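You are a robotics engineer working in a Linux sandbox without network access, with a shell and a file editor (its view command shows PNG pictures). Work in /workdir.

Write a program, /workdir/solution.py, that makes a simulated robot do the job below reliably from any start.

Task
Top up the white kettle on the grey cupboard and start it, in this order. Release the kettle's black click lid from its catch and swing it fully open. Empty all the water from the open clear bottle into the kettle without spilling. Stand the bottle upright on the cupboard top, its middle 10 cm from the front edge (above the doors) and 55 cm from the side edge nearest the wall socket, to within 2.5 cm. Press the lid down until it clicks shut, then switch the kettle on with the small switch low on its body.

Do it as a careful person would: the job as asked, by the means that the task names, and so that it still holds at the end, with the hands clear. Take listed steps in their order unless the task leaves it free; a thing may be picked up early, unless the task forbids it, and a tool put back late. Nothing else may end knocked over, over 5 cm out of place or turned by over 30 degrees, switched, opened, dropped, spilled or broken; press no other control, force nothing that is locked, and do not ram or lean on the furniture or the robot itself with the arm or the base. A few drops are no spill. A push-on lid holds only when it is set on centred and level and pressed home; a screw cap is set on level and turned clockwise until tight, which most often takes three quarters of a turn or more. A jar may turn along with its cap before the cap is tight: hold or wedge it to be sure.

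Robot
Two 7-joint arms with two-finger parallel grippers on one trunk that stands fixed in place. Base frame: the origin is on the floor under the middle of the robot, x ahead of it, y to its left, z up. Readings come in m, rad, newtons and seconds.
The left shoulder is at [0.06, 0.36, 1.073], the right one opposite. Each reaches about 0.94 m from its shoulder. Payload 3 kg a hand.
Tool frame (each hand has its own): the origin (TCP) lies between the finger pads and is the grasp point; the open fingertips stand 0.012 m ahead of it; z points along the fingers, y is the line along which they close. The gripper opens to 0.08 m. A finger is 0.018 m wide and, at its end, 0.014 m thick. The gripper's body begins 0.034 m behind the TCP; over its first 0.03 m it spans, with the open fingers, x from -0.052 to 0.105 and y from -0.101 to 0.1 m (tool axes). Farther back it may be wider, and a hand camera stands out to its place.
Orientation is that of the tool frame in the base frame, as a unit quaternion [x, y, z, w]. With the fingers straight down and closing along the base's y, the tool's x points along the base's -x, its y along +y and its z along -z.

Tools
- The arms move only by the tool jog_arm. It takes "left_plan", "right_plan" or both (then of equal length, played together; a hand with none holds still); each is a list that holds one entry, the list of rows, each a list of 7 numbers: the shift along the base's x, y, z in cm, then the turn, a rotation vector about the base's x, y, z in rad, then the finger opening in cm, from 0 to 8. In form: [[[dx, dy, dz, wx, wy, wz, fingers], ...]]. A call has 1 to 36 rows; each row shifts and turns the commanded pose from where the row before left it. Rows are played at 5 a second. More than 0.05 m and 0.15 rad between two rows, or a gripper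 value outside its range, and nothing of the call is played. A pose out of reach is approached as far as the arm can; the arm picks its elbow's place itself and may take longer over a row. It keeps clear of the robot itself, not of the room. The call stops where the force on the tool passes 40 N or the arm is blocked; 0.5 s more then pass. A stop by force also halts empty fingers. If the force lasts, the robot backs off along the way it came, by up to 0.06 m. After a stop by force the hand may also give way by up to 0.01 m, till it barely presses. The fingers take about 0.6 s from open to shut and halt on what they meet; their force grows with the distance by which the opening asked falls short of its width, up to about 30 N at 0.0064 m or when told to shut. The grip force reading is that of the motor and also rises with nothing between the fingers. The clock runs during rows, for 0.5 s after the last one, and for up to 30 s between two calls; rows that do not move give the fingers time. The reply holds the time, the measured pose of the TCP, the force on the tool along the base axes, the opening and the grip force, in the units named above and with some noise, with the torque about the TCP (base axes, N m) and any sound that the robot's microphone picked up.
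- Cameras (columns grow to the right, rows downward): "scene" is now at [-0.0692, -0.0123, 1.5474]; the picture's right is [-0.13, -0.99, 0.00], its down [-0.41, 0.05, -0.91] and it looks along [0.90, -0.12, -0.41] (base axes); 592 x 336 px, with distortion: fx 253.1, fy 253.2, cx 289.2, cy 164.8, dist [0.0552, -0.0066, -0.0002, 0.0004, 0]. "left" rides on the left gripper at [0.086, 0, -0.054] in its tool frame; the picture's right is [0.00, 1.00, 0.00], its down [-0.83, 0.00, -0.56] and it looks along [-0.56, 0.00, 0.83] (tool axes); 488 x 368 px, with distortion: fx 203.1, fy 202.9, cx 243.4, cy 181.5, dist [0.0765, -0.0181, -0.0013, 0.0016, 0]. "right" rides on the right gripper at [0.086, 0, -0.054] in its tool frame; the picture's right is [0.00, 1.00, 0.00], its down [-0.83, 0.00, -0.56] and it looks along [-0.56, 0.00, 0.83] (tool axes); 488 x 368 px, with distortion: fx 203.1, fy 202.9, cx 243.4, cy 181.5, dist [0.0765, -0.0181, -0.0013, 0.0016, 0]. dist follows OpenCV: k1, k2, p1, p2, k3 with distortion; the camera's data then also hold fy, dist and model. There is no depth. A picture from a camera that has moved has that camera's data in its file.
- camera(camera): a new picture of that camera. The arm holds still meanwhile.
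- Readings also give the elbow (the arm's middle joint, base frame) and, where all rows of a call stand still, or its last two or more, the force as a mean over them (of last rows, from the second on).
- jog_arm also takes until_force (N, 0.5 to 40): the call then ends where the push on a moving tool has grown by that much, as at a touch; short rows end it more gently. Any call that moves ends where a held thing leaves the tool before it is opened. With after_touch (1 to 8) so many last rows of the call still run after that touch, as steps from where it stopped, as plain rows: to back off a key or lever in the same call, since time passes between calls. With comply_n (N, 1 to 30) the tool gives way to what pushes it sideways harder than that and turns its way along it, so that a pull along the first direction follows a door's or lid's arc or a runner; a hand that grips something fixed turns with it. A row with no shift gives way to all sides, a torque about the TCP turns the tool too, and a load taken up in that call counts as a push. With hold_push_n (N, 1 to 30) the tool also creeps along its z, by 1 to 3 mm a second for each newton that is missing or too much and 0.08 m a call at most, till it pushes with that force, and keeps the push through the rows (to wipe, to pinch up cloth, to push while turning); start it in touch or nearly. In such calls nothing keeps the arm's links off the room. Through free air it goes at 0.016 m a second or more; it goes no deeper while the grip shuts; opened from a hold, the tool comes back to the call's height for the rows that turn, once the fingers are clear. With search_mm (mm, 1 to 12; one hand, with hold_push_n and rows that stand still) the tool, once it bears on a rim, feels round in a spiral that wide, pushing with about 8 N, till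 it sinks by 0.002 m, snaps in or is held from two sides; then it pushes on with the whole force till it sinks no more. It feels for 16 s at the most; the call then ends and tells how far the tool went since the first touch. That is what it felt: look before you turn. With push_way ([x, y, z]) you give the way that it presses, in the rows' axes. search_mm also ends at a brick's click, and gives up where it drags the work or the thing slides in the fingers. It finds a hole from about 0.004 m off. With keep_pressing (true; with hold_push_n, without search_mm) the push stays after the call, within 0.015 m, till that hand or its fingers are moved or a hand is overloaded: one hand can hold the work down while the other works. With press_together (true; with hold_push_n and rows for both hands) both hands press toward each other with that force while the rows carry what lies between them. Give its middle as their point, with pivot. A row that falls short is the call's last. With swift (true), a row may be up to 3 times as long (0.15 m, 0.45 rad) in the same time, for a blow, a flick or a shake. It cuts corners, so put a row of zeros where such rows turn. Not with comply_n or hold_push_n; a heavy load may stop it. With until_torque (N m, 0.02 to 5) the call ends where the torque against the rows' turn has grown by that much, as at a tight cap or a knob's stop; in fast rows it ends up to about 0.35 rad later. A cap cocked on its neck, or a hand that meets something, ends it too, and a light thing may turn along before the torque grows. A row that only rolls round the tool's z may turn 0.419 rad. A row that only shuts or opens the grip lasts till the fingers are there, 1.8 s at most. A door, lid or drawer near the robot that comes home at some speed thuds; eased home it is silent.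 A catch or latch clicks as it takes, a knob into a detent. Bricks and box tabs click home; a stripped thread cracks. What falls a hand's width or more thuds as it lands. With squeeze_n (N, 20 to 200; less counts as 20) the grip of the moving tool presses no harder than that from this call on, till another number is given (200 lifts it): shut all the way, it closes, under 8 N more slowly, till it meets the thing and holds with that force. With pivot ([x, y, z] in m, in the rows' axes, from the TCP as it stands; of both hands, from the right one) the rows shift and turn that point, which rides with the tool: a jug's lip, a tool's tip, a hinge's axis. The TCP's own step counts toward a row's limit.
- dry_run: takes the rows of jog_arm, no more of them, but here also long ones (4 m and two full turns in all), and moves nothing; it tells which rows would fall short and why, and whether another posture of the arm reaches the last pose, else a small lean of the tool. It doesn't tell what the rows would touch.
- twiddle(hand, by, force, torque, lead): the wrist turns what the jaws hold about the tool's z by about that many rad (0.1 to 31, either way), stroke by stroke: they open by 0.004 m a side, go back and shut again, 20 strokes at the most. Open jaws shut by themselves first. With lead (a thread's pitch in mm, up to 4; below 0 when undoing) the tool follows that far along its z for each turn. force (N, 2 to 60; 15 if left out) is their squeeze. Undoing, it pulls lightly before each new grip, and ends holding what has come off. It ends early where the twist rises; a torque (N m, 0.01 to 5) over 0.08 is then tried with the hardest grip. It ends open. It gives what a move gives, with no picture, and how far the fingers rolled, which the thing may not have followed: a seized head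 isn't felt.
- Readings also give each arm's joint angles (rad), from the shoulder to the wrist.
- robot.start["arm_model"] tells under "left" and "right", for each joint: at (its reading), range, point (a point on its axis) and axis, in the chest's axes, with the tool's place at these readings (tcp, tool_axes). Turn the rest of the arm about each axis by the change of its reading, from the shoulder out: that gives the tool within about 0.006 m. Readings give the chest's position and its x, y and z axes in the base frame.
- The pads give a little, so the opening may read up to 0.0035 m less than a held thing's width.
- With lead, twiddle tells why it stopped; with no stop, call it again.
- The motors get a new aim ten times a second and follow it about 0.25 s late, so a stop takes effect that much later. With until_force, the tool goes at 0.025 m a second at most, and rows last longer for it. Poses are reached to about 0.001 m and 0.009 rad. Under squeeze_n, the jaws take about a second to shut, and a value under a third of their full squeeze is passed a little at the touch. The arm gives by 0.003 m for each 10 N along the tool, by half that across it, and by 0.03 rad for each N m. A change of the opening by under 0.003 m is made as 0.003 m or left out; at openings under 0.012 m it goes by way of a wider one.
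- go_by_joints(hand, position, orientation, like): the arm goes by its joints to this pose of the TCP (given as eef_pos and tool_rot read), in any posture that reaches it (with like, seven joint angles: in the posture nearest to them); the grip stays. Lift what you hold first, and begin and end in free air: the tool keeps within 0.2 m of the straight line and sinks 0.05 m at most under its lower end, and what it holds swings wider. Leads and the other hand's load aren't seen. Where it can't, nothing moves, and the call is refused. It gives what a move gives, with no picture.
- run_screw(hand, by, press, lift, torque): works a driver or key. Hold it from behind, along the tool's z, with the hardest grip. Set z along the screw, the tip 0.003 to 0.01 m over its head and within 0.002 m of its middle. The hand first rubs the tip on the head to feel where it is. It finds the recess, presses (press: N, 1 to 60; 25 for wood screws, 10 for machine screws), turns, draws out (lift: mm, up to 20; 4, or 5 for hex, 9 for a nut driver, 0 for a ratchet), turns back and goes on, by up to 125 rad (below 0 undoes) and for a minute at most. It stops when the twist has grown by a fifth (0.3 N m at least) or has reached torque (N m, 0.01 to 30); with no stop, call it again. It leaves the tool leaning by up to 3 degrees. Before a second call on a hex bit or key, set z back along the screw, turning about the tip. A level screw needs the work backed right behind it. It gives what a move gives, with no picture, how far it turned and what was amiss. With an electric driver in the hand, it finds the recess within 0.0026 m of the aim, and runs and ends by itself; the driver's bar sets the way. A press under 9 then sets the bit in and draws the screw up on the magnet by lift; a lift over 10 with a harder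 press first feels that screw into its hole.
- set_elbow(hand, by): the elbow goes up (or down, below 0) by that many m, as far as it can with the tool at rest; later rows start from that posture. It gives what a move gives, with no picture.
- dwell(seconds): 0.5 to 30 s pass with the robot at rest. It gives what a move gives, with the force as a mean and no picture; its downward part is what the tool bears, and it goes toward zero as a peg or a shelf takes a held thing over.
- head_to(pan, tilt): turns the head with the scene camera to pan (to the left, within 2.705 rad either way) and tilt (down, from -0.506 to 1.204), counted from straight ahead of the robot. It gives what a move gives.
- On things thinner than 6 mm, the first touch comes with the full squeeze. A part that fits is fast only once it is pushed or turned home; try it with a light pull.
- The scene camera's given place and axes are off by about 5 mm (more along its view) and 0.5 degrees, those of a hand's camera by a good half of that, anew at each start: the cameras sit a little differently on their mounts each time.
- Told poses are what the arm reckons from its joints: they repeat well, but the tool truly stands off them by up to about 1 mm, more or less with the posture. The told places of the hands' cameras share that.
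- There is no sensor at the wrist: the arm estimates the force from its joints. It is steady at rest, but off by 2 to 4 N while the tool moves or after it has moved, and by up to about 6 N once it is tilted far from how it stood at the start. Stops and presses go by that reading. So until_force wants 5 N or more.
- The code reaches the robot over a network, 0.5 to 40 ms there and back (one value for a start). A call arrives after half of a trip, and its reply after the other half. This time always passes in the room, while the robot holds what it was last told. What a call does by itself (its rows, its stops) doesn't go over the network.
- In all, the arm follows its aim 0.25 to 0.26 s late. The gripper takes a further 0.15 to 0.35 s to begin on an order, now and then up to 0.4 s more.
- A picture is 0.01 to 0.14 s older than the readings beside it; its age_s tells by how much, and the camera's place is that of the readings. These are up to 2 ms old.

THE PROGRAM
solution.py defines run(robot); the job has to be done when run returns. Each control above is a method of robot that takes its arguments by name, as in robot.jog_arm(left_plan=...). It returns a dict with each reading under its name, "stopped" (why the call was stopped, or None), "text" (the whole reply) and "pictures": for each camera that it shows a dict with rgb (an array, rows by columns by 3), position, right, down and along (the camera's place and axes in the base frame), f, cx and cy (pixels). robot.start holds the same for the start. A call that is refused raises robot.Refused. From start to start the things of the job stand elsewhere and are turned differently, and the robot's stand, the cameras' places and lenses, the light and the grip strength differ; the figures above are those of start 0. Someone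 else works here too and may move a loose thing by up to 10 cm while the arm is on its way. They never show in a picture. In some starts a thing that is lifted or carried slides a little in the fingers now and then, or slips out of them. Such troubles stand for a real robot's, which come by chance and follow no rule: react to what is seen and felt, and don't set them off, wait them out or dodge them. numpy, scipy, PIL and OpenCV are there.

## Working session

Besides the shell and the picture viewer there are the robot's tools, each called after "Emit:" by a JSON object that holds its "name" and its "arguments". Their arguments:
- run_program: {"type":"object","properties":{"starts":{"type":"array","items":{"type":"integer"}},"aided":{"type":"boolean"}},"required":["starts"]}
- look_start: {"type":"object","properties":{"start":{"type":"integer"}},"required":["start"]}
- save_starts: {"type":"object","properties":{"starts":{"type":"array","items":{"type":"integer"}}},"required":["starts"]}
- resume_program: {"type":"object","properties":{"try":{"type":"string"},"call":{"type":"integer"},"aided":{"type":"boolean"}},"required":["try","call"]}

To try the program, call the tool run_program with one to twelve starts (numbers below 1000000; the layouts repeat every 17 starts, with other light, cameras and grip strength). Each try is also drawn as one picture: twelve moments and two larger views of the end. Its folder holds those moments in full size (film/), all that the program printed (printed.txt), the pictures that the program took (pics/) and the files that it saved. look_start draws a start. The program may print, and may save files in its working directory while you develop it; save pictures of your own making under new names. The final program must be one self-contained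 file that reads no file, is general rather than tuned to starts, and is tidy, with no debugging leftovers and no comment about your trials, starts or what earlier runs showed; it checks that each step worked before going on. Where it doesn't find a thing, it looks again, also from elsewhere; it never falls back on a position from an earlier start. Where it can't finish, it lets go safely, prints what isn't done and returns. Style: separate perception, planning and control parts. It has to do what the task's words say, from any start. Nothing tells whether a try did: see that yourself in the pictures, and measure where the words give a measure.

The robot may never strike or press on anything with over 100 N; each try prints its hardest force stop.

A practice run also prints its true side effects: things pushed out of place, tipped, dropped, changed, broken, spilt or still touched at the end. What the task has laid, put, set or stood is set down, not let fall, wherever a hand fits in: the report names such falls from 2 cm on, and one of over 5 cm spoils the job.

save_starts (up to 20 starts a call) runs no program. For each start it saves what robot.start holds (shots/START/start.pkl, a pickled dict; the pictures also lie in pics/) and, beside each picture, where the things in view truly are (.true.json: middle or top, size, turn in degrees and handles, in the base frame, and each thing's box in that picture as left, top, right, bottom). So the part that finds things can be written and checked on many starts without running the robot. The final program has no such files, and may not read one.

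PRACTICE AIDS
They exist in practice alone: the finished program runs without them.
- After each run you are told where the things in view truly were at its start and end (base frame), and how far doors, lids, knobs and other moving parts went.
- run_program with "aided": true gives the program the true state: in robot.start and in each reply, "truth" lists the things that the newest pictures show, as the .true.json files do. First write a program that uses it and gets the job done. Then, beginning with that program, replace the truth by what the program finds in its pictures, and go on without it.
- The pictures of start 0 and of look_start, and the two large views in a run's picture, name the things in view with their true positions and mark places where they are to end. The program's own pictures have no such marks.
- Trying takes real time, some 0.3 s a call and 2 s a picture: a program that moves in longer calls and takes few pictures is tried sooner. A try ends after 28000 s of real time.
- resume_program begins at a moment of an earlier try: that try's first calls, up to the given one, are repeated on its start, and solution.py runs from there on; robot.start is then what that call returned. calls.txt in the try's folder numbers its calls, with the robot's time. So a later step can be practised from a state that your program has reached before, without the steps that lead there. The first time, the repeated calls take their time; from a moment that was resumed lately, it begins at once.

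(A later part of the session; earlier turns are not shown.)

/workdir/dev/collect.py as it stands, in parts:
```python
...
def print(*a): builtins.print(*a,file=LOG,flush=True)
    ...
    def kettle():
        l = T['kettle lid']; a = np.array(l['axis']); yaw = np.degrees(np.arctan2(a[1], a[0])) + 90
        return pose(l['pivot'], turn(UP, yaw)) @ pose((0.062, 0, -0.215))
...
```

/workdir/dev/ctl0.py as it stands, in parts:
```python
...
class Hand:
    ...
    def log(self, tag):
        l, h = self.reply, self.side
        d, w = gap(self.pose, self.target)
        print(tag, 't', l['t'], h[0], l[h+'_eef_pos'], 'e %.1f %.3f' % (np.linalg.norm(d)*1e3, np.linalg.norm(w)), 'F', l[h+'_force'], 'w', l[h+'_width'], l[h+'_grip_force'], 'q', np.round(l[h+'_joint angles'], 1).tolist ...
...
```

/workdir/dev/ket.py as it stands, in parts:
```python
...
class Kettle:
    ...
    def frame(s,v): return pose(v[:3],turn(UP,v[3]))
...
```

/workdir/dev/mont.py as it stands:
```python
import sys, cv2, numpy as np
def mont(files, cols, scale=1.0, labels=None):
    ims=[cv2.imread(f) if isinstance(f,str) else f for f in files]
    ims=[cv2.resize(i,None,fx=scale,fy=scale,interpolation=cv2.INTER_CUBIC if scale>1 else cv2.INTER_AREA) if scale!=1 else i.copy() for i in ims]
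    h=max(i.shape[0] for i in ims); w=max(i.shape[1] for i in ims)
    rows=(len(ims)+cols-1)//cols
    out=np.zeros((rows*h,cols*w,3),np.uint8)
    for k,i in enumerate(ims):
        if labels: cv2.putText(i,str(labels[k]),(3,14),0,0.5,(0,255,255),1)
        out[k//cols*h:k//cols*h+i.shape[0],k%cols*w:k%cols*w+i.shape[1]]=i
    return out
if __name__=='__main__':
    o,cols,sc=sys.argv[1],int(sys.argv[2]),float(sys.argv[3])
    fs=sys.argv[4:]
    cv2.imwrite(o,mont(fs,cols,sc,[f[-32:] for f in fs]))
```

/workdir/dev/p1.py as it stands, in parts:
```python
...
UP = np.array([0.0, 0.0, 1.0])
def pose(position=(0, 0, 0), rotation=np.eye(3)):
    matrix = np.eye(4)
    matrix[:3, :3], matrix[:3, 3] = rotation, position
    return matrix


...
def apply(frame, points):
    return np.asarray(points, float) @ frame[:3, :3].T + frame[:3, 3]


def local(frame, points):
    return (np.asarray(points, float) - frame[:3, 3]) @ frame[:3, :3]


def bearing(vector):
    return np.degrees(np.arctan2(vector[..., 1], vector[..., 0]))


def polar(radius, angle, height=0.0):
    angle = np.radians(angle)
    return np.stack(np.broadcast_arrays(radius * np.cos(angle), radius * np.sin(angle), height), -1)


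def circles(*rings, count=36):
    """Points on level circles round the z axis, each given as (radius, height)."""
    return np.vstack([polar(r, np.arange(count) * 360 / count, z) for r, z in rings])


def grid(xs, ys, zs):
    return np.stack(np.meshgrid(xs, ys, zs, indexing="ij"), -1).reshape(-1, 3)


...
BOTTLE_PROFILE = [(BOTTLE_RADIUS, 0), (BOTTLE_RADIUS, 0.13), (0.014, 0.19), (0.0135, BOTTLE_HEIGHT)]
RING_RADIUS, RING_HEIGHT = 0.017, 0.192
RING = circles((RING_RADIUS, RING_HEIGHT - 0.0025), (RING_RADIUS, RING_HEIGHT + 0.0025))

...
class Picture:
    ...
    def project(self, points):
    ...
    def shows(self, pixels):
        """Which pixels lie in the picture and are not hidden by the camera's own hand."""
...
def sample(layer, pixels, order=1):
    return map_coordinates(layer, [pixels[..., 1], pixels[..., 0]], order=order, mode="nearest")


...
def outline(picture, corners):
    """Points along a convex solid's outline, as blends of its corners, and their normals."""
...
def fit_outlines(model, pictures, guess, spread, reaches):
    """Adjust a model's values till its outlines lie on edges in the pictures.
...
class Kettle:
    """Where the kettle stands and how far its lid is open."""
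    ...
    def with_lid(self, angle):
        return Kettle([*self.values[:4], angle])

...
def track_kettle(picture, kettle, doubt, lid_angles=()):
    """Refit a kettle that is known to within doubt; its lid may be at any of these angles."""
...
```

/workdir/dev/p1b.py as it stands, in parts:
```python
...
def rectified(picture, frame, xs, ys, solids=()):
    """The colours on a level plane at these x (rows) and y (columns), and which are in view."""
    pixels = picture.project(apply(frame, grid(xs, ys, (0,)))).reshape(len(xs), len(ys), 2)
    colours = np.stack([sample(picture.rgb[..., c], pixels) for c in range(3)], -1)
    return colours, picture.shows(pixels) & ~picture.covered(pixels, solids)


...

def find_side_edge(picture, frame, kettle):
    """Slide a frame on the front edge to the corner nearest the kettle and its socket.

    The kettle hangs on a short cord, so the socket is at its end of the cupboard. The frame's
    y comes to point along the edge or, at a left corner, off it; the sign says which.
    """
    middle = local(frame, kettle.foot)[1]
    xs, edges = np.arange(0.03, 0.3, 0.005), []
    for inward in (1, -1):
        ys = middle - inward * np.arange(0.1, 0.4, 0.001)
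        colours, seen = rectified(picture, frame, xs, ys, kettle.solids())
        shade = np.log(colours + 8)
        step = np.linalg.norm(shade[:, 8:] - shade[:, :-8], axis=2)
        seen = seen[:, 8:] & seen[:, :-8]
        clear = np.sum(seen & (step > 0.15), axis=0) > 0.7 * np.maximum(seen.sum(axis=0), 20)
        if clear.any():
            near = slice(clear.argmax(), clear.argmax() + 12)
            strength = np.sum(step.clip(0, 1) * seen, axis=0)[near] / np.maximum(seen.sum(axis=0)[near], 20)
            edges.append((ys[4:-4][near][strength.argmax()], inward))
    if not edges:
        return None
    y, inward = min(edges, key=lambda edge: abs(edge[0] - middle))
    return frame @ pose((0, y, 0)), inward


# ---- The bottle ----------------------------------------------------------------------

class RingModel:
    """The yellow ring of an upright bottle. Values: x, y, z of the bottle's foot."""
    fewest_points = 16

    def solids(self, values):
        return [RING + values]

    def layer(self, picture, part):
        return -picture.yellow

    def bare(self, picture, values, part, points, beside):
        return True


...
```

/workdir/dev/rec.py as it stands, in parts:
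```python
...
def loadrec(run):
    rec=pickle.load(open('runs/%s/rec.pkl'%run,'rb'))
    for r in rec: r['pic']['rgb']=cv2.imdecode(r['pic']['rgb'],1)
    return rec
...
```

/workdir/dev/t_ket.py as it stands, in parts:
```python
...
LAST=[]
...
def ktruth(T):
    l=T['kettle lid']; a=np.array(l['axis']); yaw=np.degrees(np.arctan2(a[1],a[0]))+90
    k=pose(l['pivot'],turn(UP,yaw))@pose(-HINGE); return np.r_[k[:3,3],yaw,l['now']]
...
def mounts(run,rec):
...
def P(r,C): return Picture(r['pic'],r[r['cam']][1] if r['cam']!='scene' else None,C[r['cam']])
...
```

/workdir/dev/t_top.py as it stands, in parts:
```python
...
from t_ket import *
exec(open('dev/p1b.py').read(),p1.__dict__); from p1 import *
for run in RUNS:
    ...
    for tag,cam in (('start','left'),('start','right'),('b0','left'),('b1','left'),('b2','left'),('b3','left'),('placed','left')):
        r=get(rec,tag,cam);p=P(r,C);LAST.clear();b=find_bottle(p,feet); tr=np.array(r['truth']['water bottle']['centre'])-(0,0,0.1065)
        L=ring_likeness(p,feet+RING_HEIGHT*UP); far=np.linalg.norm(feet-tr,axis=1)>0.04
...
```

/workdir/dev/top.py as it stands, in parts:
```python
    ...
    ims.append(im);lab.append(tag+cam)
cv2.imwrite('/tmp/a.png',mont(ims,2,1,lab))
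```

```bash
cd /workdir; cat > dev/t_ring.py <<'E'
import sys; sys.path.insert(0,'dev')
from t_ket import *
exec(open('dev/p1b.py').read(),p1.__dict__); from p1 import *
from mont import mont
class M(RingModel):
    def solids(s,v): return [circles((v[3],-v[4]),(v[3],v[4]))+v[:3]]
ims=[];R={}
for run in RUNS[1:]:
    rec=loadrec(run);C=mounts(run,rec)
    for tag,cam in (('start','left'),('b0','left'),('b1','left'),('b2','left'),('b3','left'),('placed','left')):
        r=get(rec,tag,cam);p=P(r,C); tr=np.array(r['truth']['water bottle']['centre'])-(0,0,0.106)
        v,met=fit_outlines(M(),[p],[*tr[:2],0.86+0.2,0.017,0.0025],(0.001,0.001,0.005,0.002,0.001),(8,4,2,2))
        R.setdefault(tag,[]).append(np.r_[(v-[*tr[:2],0.86,0,0])*1e3,met*100])
        if run in RUNS[2:5]:
            c=p.project(v[:3]); S=6 if tag in('start','b0','b1') else 3
            h=150//S
            im=cv2.getRectSubPix(p.rgb[:,:,::-1].copy(),(2*h,h*4//3),tuple(c.tolist())); y=cv2.getRectSubPix(p.yellow.astype(np.float32),(2*h,h*4//3),tuple(c.tolist()))
            im=np.vstack([im,np.repeat((y*2+30).clip(0,255)[...,None],3,2)]); im=cv2.resize(im,None,fx=S,fy=S,interpolation=cv2.INTER_CUBIC).clip(0,255).astype(np.uint8)
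            pts=M().solids(v)[0]; b,n=outline(p,pts)
            for q in p.project(b@pts): cv2.circle(im,tuple(((q-c+(h,h*4//3/2))*S).round().astype(int).tolist()),1,(0,0,255),-1)
            ims.append(im)
for k,v in R.items(): print(k,np.mean(v,0),np.std(v,0))
cv2.imwrite('/tmp/a.png',mont(ims,6))
E
python3 dev/t_ring.py
```

```text
start [ -0.1  -0.2 198.5  18.6   2.8  92.9] [0.1 0.4 2.2 0.6 0.1 9.9]
b0 [ -0.    0.3 201.   17.1   2.4  93.8] [0.2 0.6 1.1 0.5 0.1 6. ]
b1 [  0.    0.1 200.5  15.9   1.9  70.7] [0.1 0.4 1.1 1.  0.6 9.9]
b2 [  0.    0.1 199.7  15.5   1.2  73.2] [ 0.1  0.4  0.6  0.4  0.8 12.5]
b3 [  0.1  -0.2 199.6  15.7   1.3  83.4] [0.1 0.5 0.5 0.6 0.3 7.4]
placed [  0.1  -0.1 200.3  15.6   1.5  94.2] [ 0.1  0.4  0.7  0.6  0.3 10.4]
```

View /tmp/a.png

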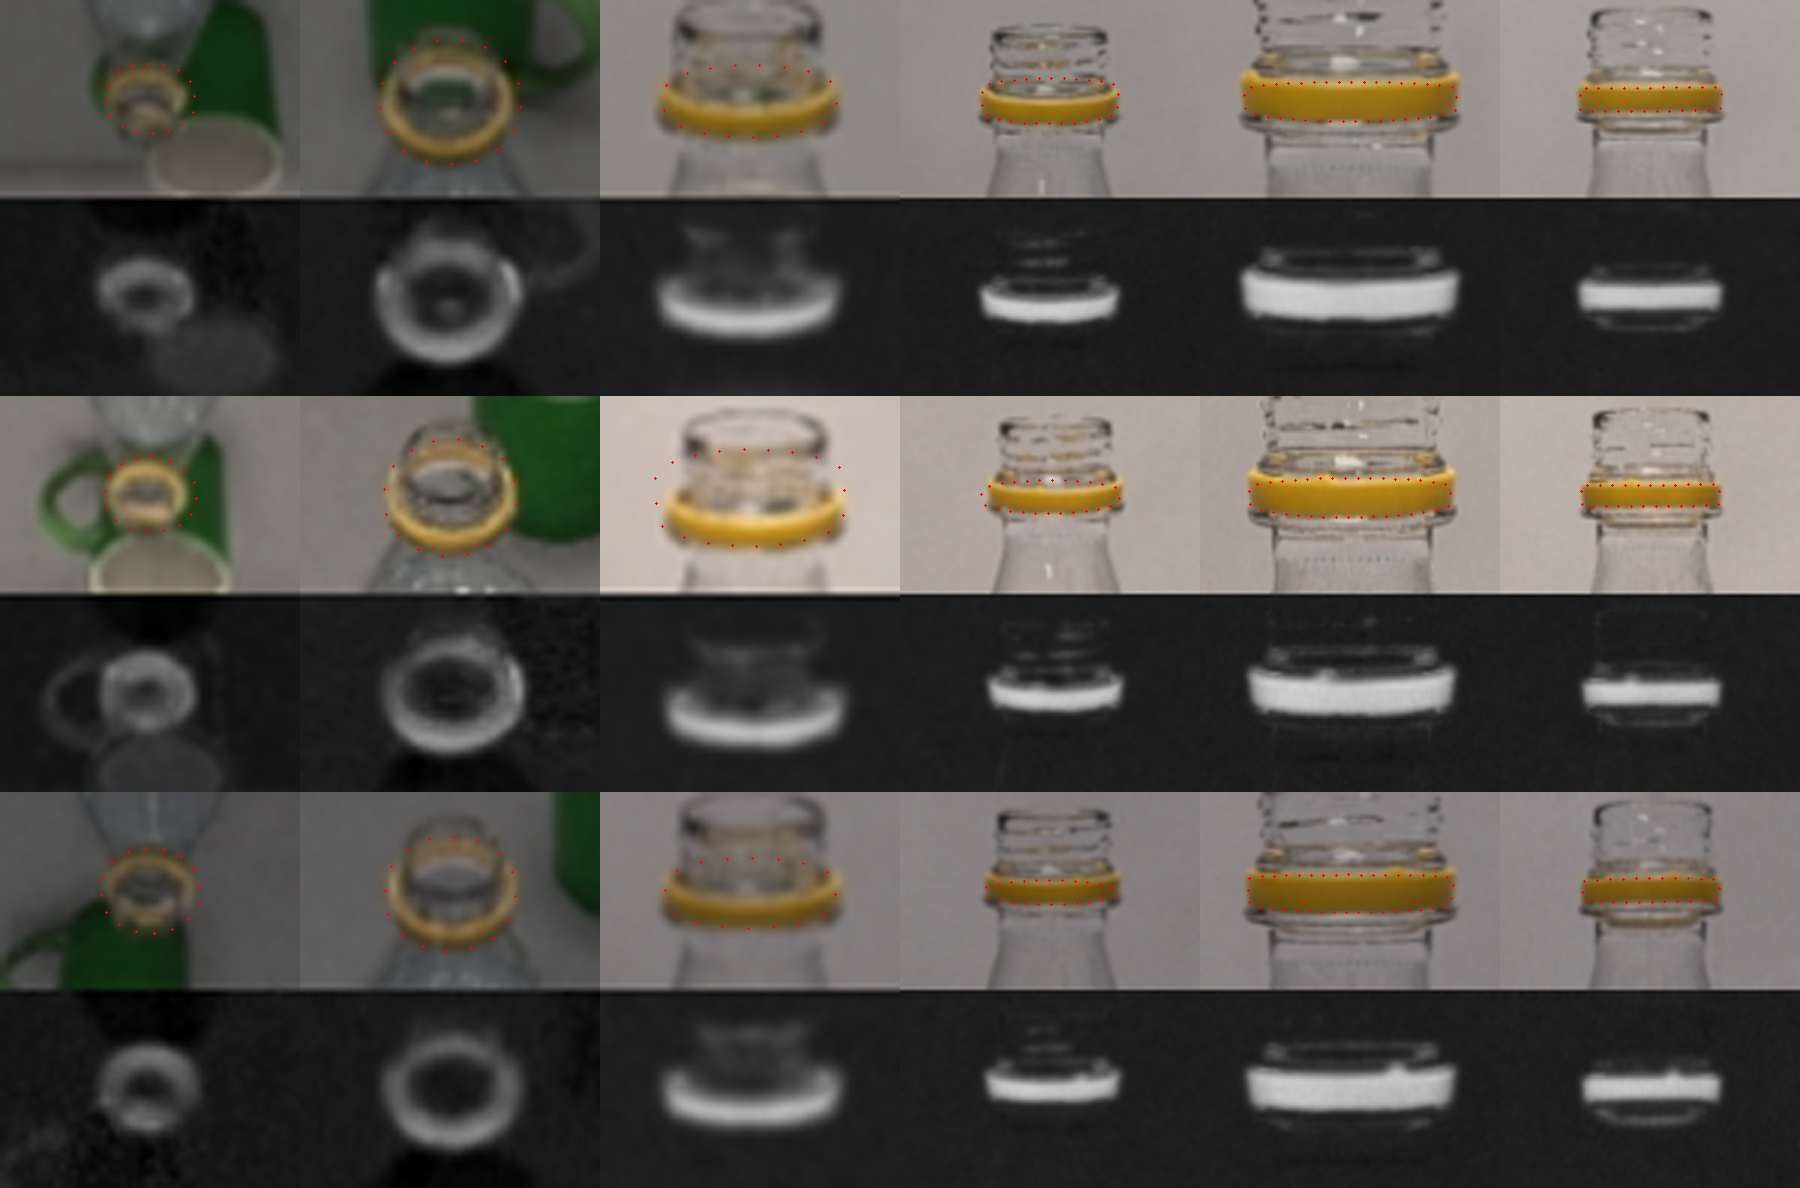

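```bash
cd /workdir; python3 - <<'E'
s=open('dev/p1.py').read()
s=s.replace("RING_RADIUS, RING_HEIGHT = 0.017, 0.192","RING_RADIUS, RING_HEIGHT = 0.0157, 0.2")
s=s.replace("RING_HEIGHT - 0.0025), (RING_RADIUS, RING_HEIGHT + 0.0025)","RING_HEIGHT - 0.002), (RING_RADIUS, RING_HEIGHT + 0.002)")
open('dev/p1.py','w').write(s)
s=open('dev/p1b.py').read()
i=s.index("def find_side_edge"); 
s=s[:i]+'''def find_side_edge(picture, frame, kettle):
    """Slide a frame on the front edge to the corner at the kettle's end of the cupboard.

    The kettle hangs on a short cord, so this is the end of the wall socket. Also returns the
    sign of y toward the other end.
    """
    middle, xs = local(frame, kettle.foot)[1], np.arange(0.03, 0.35, 0.005)
    best, found = 0.04, None
    for inward in (1, -1):
        ys = middle - inward * np.arange(0.1, 0.35, 0.001)
        colours, seen = rectified(picture, frame, xs, ys, kettle.solids())
        shade = np.log(cv2.blur(colours, (3, 3)) + 8)
        steps = np.linalg.norm(shade[:, 6:] - shade[:, :-6], axis=2)
        seen = seen[:, 6:] & seen[:, :-6]
        for y, step, usable in zip(ys[3:-3], steps.T, seen.T):
            strength = np.percentile(step[usable], 20) if usable.sum() >= 25 else 0
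            if strength > best:
                best, found = strength, (frame @ pose((0, y, 0)), inward)
    return found


def find_clutter(picture, spot, bottle):
    """Points round a spot on the top where something other than the bottle lies."""
    xs = np.arange(-0.06, 0.061, 0.002)
    colours, seen = rectified(picture, pose(spot), xs, xs, [circles((0.04, -0.005), (0.04, 0.22)) + bottle])
    if seen.mean() < 0.2:
        return np.empty((0, 3))
    shade = np.log(colours + 8)
    odd = np.linalg.norm(shade - np.median(shade[seen], axis=0), axis=2) > 0.35
    return spot + grid(xs, xs, (0,))[(odd & seen).ravel()]


# ---- The bottle ----------------------------------------------------------------------

class RingModel:
    """The near half of the bottle's yellow ring. Values: where its foot is in a frame."""
    fewest_points = 8

    def __init__(self, frame):
        self.frame = frame

    def solids(self, values):
        return [apply(self.frame, RING + values)]

    def layer(self, picture, part):
        return -picture.yellow

    def bare(self, picture, values, part, points, beside):
        toward = polar(1, bearing(local(self.frame, picture.position) - values))
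        return (local(self.frame, points) - values) @ toward > -0.3 * RING_RADIUS


def ring_likeness(picture, frame, feet):
    """How well a bottle's ring fits the picture for each place of its foot in the frame."""
    facing = bearing(local(frame, picture.position) - feet)[:, None]

    def tones(radius, angles, rise):
        points = feet[:, None] + polar(radius, facing + angles, RING_HEIGHT + rise)
        pixels = picture.project(apply(frame, points))
        return sample(picture.yellow, pixels) * picture.shows(pixels)

    ring = tones(RING_RADIUS - 0.001, np.linspace(-85, 85, 7), 0)
    ends = tones(RING_RADIUS + 0.006, (-90, 90), 0)
    under = tones(RING_RADIUS + 0.004, (-40, 0, 40), -0.008)
    return (ring.mean(axis=1) + ring.min(axis=1)) / 2 - np.c_[ends, under].max(axis=1).clip(0)


def find_ring(picture, frame, feet, spread):
    """The bottle's foot in a frame with z along the bottle; None if its ring isn't seen."""
    likeness = ring_likeness(picture, frame, feet)
    if likeness.max() < 14:
        return None
    foot, met = fit_outlines(RingModel(frame), [picture], feet[likeness.argmax()], spread, (4, 3, 2))
    return foot if met > 0.6 else None


def find_standing_bottle(picture, middle, extent):
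    """The foot of the bottle where it stands on the top, within extent of the middle."""
    offsets = np.arange(-extent, extent, 0.0025)
    feet = middle + grid(offsets, offsets, (0,))
    feet = feet[picture.shows(picture.project(feet + RING_HEIGHT * UP))]
    return find_ring(picture, pose(), feet, (0.01, 0.01, 0.0012)) if len(feet) else None


def find_held_bottle(picture, expected):
    """How far the bottle is from its expected pose in the hand, in its own axes."""
    sideways = np.arange(-0.008, 0.0081, 0.002)
    feet = grid(sideways, sideways, np.arange(-0.06, 0.03, 0.001))
    foot = find_ring(picture, expected, feet, (0.003, 0.003, 0.01))
    return foot
'''
open('dev/p1b.py','w').write(s)
E
cat > dev/t_top.py <<'E'
import sys; sys.path.insert(0,'dev')
from t_ket import *
exec(open('dev/p1b.py').read(),p1.__dict__); from p1 import *
from mont import mont
ims=[]
for run in RUNS:
    rec=loadrec(run);C=mounts(run,rec);T=rec[0]['truth']
    k=track_kettle(P(get(rec,'over','right'),C),Kettle(ktruth(T)),.003)
    corner=ktruth(T)[:3]+(-0.195,-0.198,0)
    s=run[9:]
    F=pose(corner+(0,0.2,0))
    for tag in ('start','over','watch'):
        e=find_side_edge(P(get(rec,tag,'right'),C),F,k.with_lid(82 if tag=='watch' else 0))
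        s+=' NONE' if e is None else ' %.0f/%d'%((apply(e[0],(0.17,0,0))-corner)[1]*1e3,e[1])
    s+=' ||'
    goal=corner+(0.1,0.55,0); goal[2]=k.foot[2]
    for tag,cam in (('start','left'),('start','right'),('b0','left'),('b1','left'),('b2','left'),('b3','left'),('placed','left')):
        r=get(rec,tag,cam);p=P(r,C);LAST.clear(); tr=np.array(r['truth']['water bottle']['centre'])-(0,0,0.1065)
        mid=goal+(0.1,0,0); ext=0.35
        b=find_standing_bottle(p,mid,ext)
        o=np.arange(-ext,ext,0.0025); feet=mid+grid(o,o,(0,))
        L=ring_likeness(p,pose(),feet); far=np.linalg.norm(feet-tr,axis=1)>0.04
        s+=' %s %d/%d %.1f |'%('NONE' if b is None else ((b-tr)[:2]*1e3).round().astype(int),L[~far].max(),L[far].max(),LAST[-1] if LAST else 0)
        if tag in('b0','b1'):
            xs=np.arange(-0.06,0.061,0.002); col,seen=rectified(p,pose(goal),xs,xs); im=cv2.resize(col[::-1,::-1,::-1].astype(np.uint8),None,fx=3,fy=3)
            for q in find_clutter(p,goal,tr)-goal: cv2.circle(im,(int((0.06-q[1])/0.002*3+1),int((0.06-q[0])/0.002*3+1)),1,(0,0,255),-1)
            cv2.circle(im,(91,91),48,(255,255,0),1); ims.append(im)
    print(s)
cv2.imwrite('/tmp/a.png',mont(ims,8))
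E
time python3 dev/t_top.py
```

```text
1 0/1 0/1 -1/1 || [-6  0] 29/27 0.9 | [-9 -4] 27/18 0.9 | [-2  0] 36/12 0.8 | [2 0] 44/11 1.0 | NONE 39/22 0.5 | NONE 0/15 0.1 | [4 1] 62/22 0.9 |
19 NONE 0/1 -2/1 || [-115   82] 18/21 0.7 | [-6 -4] 24/18 0.9 | [-2  2] 36/16 0.9 | [2 3] 51/12 1.0 | [6 3] 73/6 1.0 | [15  8] 82/19 0.9 | [4 4] 64/53 1.0 |
20 -5/1 -2/1 -3/1 || [-8 -2] 26/17 0.7 | [-129   66] 3/19 0.7 | [0 1] 35/2 0.8 | [3 1] 45/10 1.0 | [5 1] 68/5 1.0 | [3 0] 83/9 1.0 | [26 11] 77/77 0.9 |
21 1/1 1/1 0/1 || [-9 -3] 35/16 0.9 | [-3 -1] 31/18 0.9 | [ 0 -1] 37/16 0.7 | [ 1 -1] 55/12 0.9 | [ 3 -1] 66/3 1.0 | [ 2 -1] 74/10 1.0 | [30 12] 77/77 1.0 |
22 0/1 -1/1 -2/1 || [-6  0] 25/19 0.8 | [-6 -4] 28/17 0.9 | [ 2 -1] 35/15 0.8 | [8 2] 56/11 1.0 | [12  4] 74/18 0.9 | [26  9] 79/40 0.7 | NONE 8/20 0.4 |
23 -4/1 -2/1 -3/1 || [-4 -1] 22/18 0.9 | [-4 -4] 18/2 0.9 | [-1  2] 37/16 0.8 | [2 3] 46/11 1.0 | [7 5] 73/5 1.0 | [13  8] 82/26 0.9 | [6 5] 66/5 1.0 |
24 -2/1 1/1 -1/1 || [-94 161] 19/23 0.7 | [-7 -4] 28/20 0.9 | [0 1] 35/3 0.9 | [7 1] 44/11 1.0 | [14  3] 80/26 0.9 | [20  2] 80/36 0.8 | [37 16] 78/78 0.9 |
25 0/1 1/1 0/1 || [-10   0] 29/16 0.8 | [-9 -5] 29/19 1.0 | [-3  1] 32/16 0.7 | [-3  0] 51/10 1.0 | [3 0] 65/5 1.0 | [1 0] 83/22 1.0 | [25 13] 72/72 0.9 |
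26 -6/1 -1/1 -3/1 || [-4 -2] 23/20 0.9 | [-3 -6] 21/17 1.0 | [-2  2] 30/15 0.7 | [-1  1] 48/12 1.0 | [2 1] 59/6 1.0 | [5 2] 82/20 1.0 | [32  7] 75/75 0.9 |
27 NONE 1/1 -1/1 || [-9 -3] 24/24 0.8 | [-116   44] 21/22 0.7 | [-1  0] 23/8 0.8 | [4 0] 46/12 1.0 | [6 0] 71/6 1.0 | [ 2 -1] 82/6 1.0 | [30 11] 68/67 1.0 |
28 -2/1 0/1 -1/1 || [-4  1] 26/18 1.0 | [1 0] 23/1 0.8 | [-1  2] 35/15 1.0 | [4 4] 51/11 1.0 | [8 5] 70/5 1.0 | [14  9] 80/12 0.9 | [32 15] 77/77 0.9 |
29 -17/1 1/1 0/1 || [-75 145] 19/21 0.7 | [-4  0] 28/19 0.9 | [ 0 -1] 31/6 0.9 | [8 2] 41/10 1.0 | [12  3] 69/6 1.0 | [17  6] 81/23 0.8 | [52 19] 42/48 0.8 |
30 NONE -2/1 -3/1 || [-8 -5] 31/19 1.0 | [-4 -5] 31/19 0.9 | [-3  0] 33/15 0.8 | [-2  0] 49/11 1.0 | [0 0] 62/5 1.0 | [3 1] 68/13 1.0 | [35 14] 75/74 0.8 |
31 -3/1 -1/1 -3/1 || [-115  158] 17/23 0.7 | [-7 -6] 29/20 0.9 | [1 0] 33/6 0.8 | [6 1] 41/12 1.0 | [10  2] 68/6 1.0 | [17  2] 82/32 0.8 | [7 2] 28/21 1.0 |
32 NONE -0/1 -3/1 || [-84 163] 20/21 0.7 | [-4 -5] 25/18 0.9 | [-2 -1] 36/3 0.8 | [2 0] 45/12 1.0 | [4 0] 71/5 1.0 | [1 0] 82/10 1.0 | [21  9] 68/67 0.9 |
33 -4/1 -1/1 -3/1 || [-1 -1] 24/19 0.9 | [-5 -5] 28/21 1.0 | [1 0] 36/5 0.8 | [5 1] 44/10 1.0 | [7 1] 69/6 1.0 | [16  0] 82/19 0.8 | [8 3] 51/33 1.0 |
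real	0m51.466s
user	0m48.665s
sys	0m2.284s
```

View /tmp/a.png

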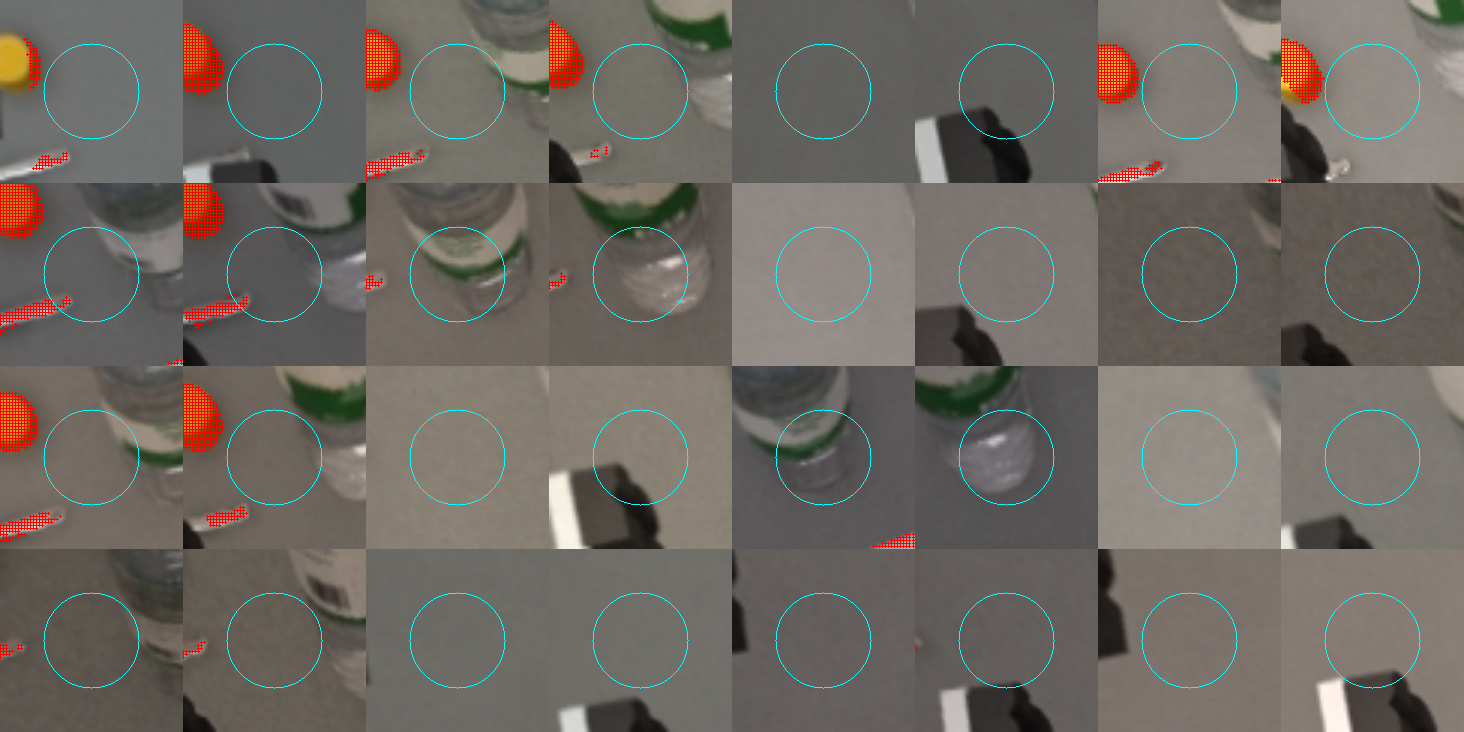

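```bash
cd /workdir && ls -la . dev runs
```

```text
.:
total 44
drwxr-xr-x  8 agent agent  4096 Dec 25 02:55 .
drwxr-xr-x 22 root  root   4096 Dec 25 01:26 ..
drwxr-xr-x  2 agent agent  4096 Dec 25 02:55 __pycache__
drwxr-xr-x  2 agent agent  4096 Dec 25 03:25 dev
drwxr-xr-x  2 agent agent  4096 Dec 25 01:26 pics
drwxr-xr-x 27 agent agent  4096 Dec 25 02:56 runs
drwxr-xr-x 19 agent agent  4096 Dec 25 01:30 shots
-rw-r--r--  1 agent agent 11114 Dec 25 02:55 solution.py
drwxr-xr-x  3 agent agent  4096 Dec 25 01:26 start0

dev:
total 144
drwxr-xr-x 2 agent agent  4096 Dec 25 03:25 .
drwxr-xr-x 8 agent agent  4096 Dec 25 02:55 ..
-rw-r--r-- 1 agent agent  2797 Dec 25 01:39 base.py
-rw-r--r-- 1 agent agent  6481 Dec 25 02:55 collect.py
-rw-r--r-- 1 agent agent  4633 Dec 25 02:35 ctl0.py
-rw-r--r-- 1 agent agent  1152 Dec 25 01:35 e1.py
-rw-r--r-- 1 agent agent  1540 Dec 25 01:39 e2.py
-rw-r--r-- 1 agent agent   991 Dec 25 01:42 e3.py
-rw-r--r-- 1 agent agent  2382 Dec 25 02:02 e4.py
-rw-r--r-- 1 agent agent  1117 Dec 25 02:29 e5.py
-rw-r--r-- 1 agent agent   911 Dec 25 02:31 e6.py
-rw-r--r-- 1 agent agent  7524 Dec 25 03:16 eng.py
-rw-r--r-- 1 agent agent  3769 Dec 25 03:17 ket.py
-rw-r--r-- 1 agent agent  1192 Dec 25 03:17 ket2.py
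-rw-r--r-- 1 agent agent  1697 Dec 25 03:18 ket3.py
-rw-r--r-- 1 agent agent  1824 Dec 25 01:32 kin.py
-rw-r--r-- 1 agent agent   797 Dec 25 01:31 mont.py
-rw-r--r-- 1 agent agent 16681 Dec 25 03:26 p1.py
-rw-r--r-- 1 agent agent  5726 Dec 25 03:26 p1b.py
-rw-r--r-- 1 agent agent  1086 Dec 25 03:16 pads.py
-rw-r--r-- 1 agent agent   359 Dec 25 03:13 rec.py
-rw-r--r-- 1 agent agent  1804 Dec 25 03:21 t_ket.py
-rw-r--r-- 1 agent agent  1467 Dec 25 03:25 t_ring.py
-rw-r--r-- 1 agent agent  1716 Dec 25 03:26 t_top.py
-rw-r--r-- 1 agent agent   771 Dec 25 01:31 tab.py
-rw-r--r-- 1 agent agent  1024 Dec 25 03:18 top.py
-rw-r--r-- 1 agent agent  1714 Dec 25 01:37 vis.py

runs:
total 108
drwxr-xr-x 27 agent agent 4096 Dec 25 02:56 .
drwxr-xr-x  8 agent agent 4096 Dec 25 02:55 ..
drwxr-xr-x  3 agent agent 4096 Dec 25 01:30 002_start1
drwxr-xr-x  4 agent agent 4096 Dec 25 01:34 003_start0
drwxr-xr-x  4 agent agent 4096 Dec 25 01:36 004_start0
drwxr-xr-x  4 agent agent 4096 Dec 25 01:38 005_start0
drwxr-xr-x  4 agent agent 4096 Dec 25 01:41 006_start0
drwxr-xr-x  4 agent agent 4096 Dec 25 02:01 007_start0
drwxr-xr-x  4 agent agent 4096 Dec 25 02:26 008_start0
drwxr-xr-x  4 agent agent 4096 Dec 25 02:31 009_start0
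drwxr-xr-x  4 agent agent 4096 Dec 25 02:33 010_start1
drwxr-xr-x  4 agent agent 4096 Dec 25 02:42 011_start1
drwxr-xr-x  4 agent agent 4096 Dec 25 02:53 012_start19
drwxr-xr-x  4 agent agent 4096 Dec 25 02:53 012_start20
drwxr-xr-x  4 agent agent 4096 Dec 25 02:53 012_start21
drwxr-xr-x  4 agent agent 4096 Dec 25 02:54 012_start22
drwxr-xr-x  4 agent agent 4096 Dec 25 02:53 012_start23
drwxr-xr-x  4 agent agent 4096 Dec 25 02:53 012_start24
drwxr-xr-x  4 agent agent 4096 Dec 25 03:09 013_start25
drwxr-xr-x  4 agent agent 4096 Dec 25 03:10 013_start26
drwxr-xr-x  4 agent agent 4096 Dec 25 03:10 013_start27
drwxr-xr-x  4 agent agent 4096 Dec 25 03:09 013_start28
drwxr-xr-x  4 agent agent 4096 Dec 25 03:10 013_start29
drwxr-xr-x  4 agent agent 4096 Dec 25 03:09 013_start30
drwxr-xr-x  4 agent agent 4096 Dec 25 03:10 013_start31
drwxr-xr-x  4 agent agent 4096 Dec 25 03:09 013_start32
drwxr-xr-x  4 agent agent 4096 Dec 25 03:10 013_start33
```

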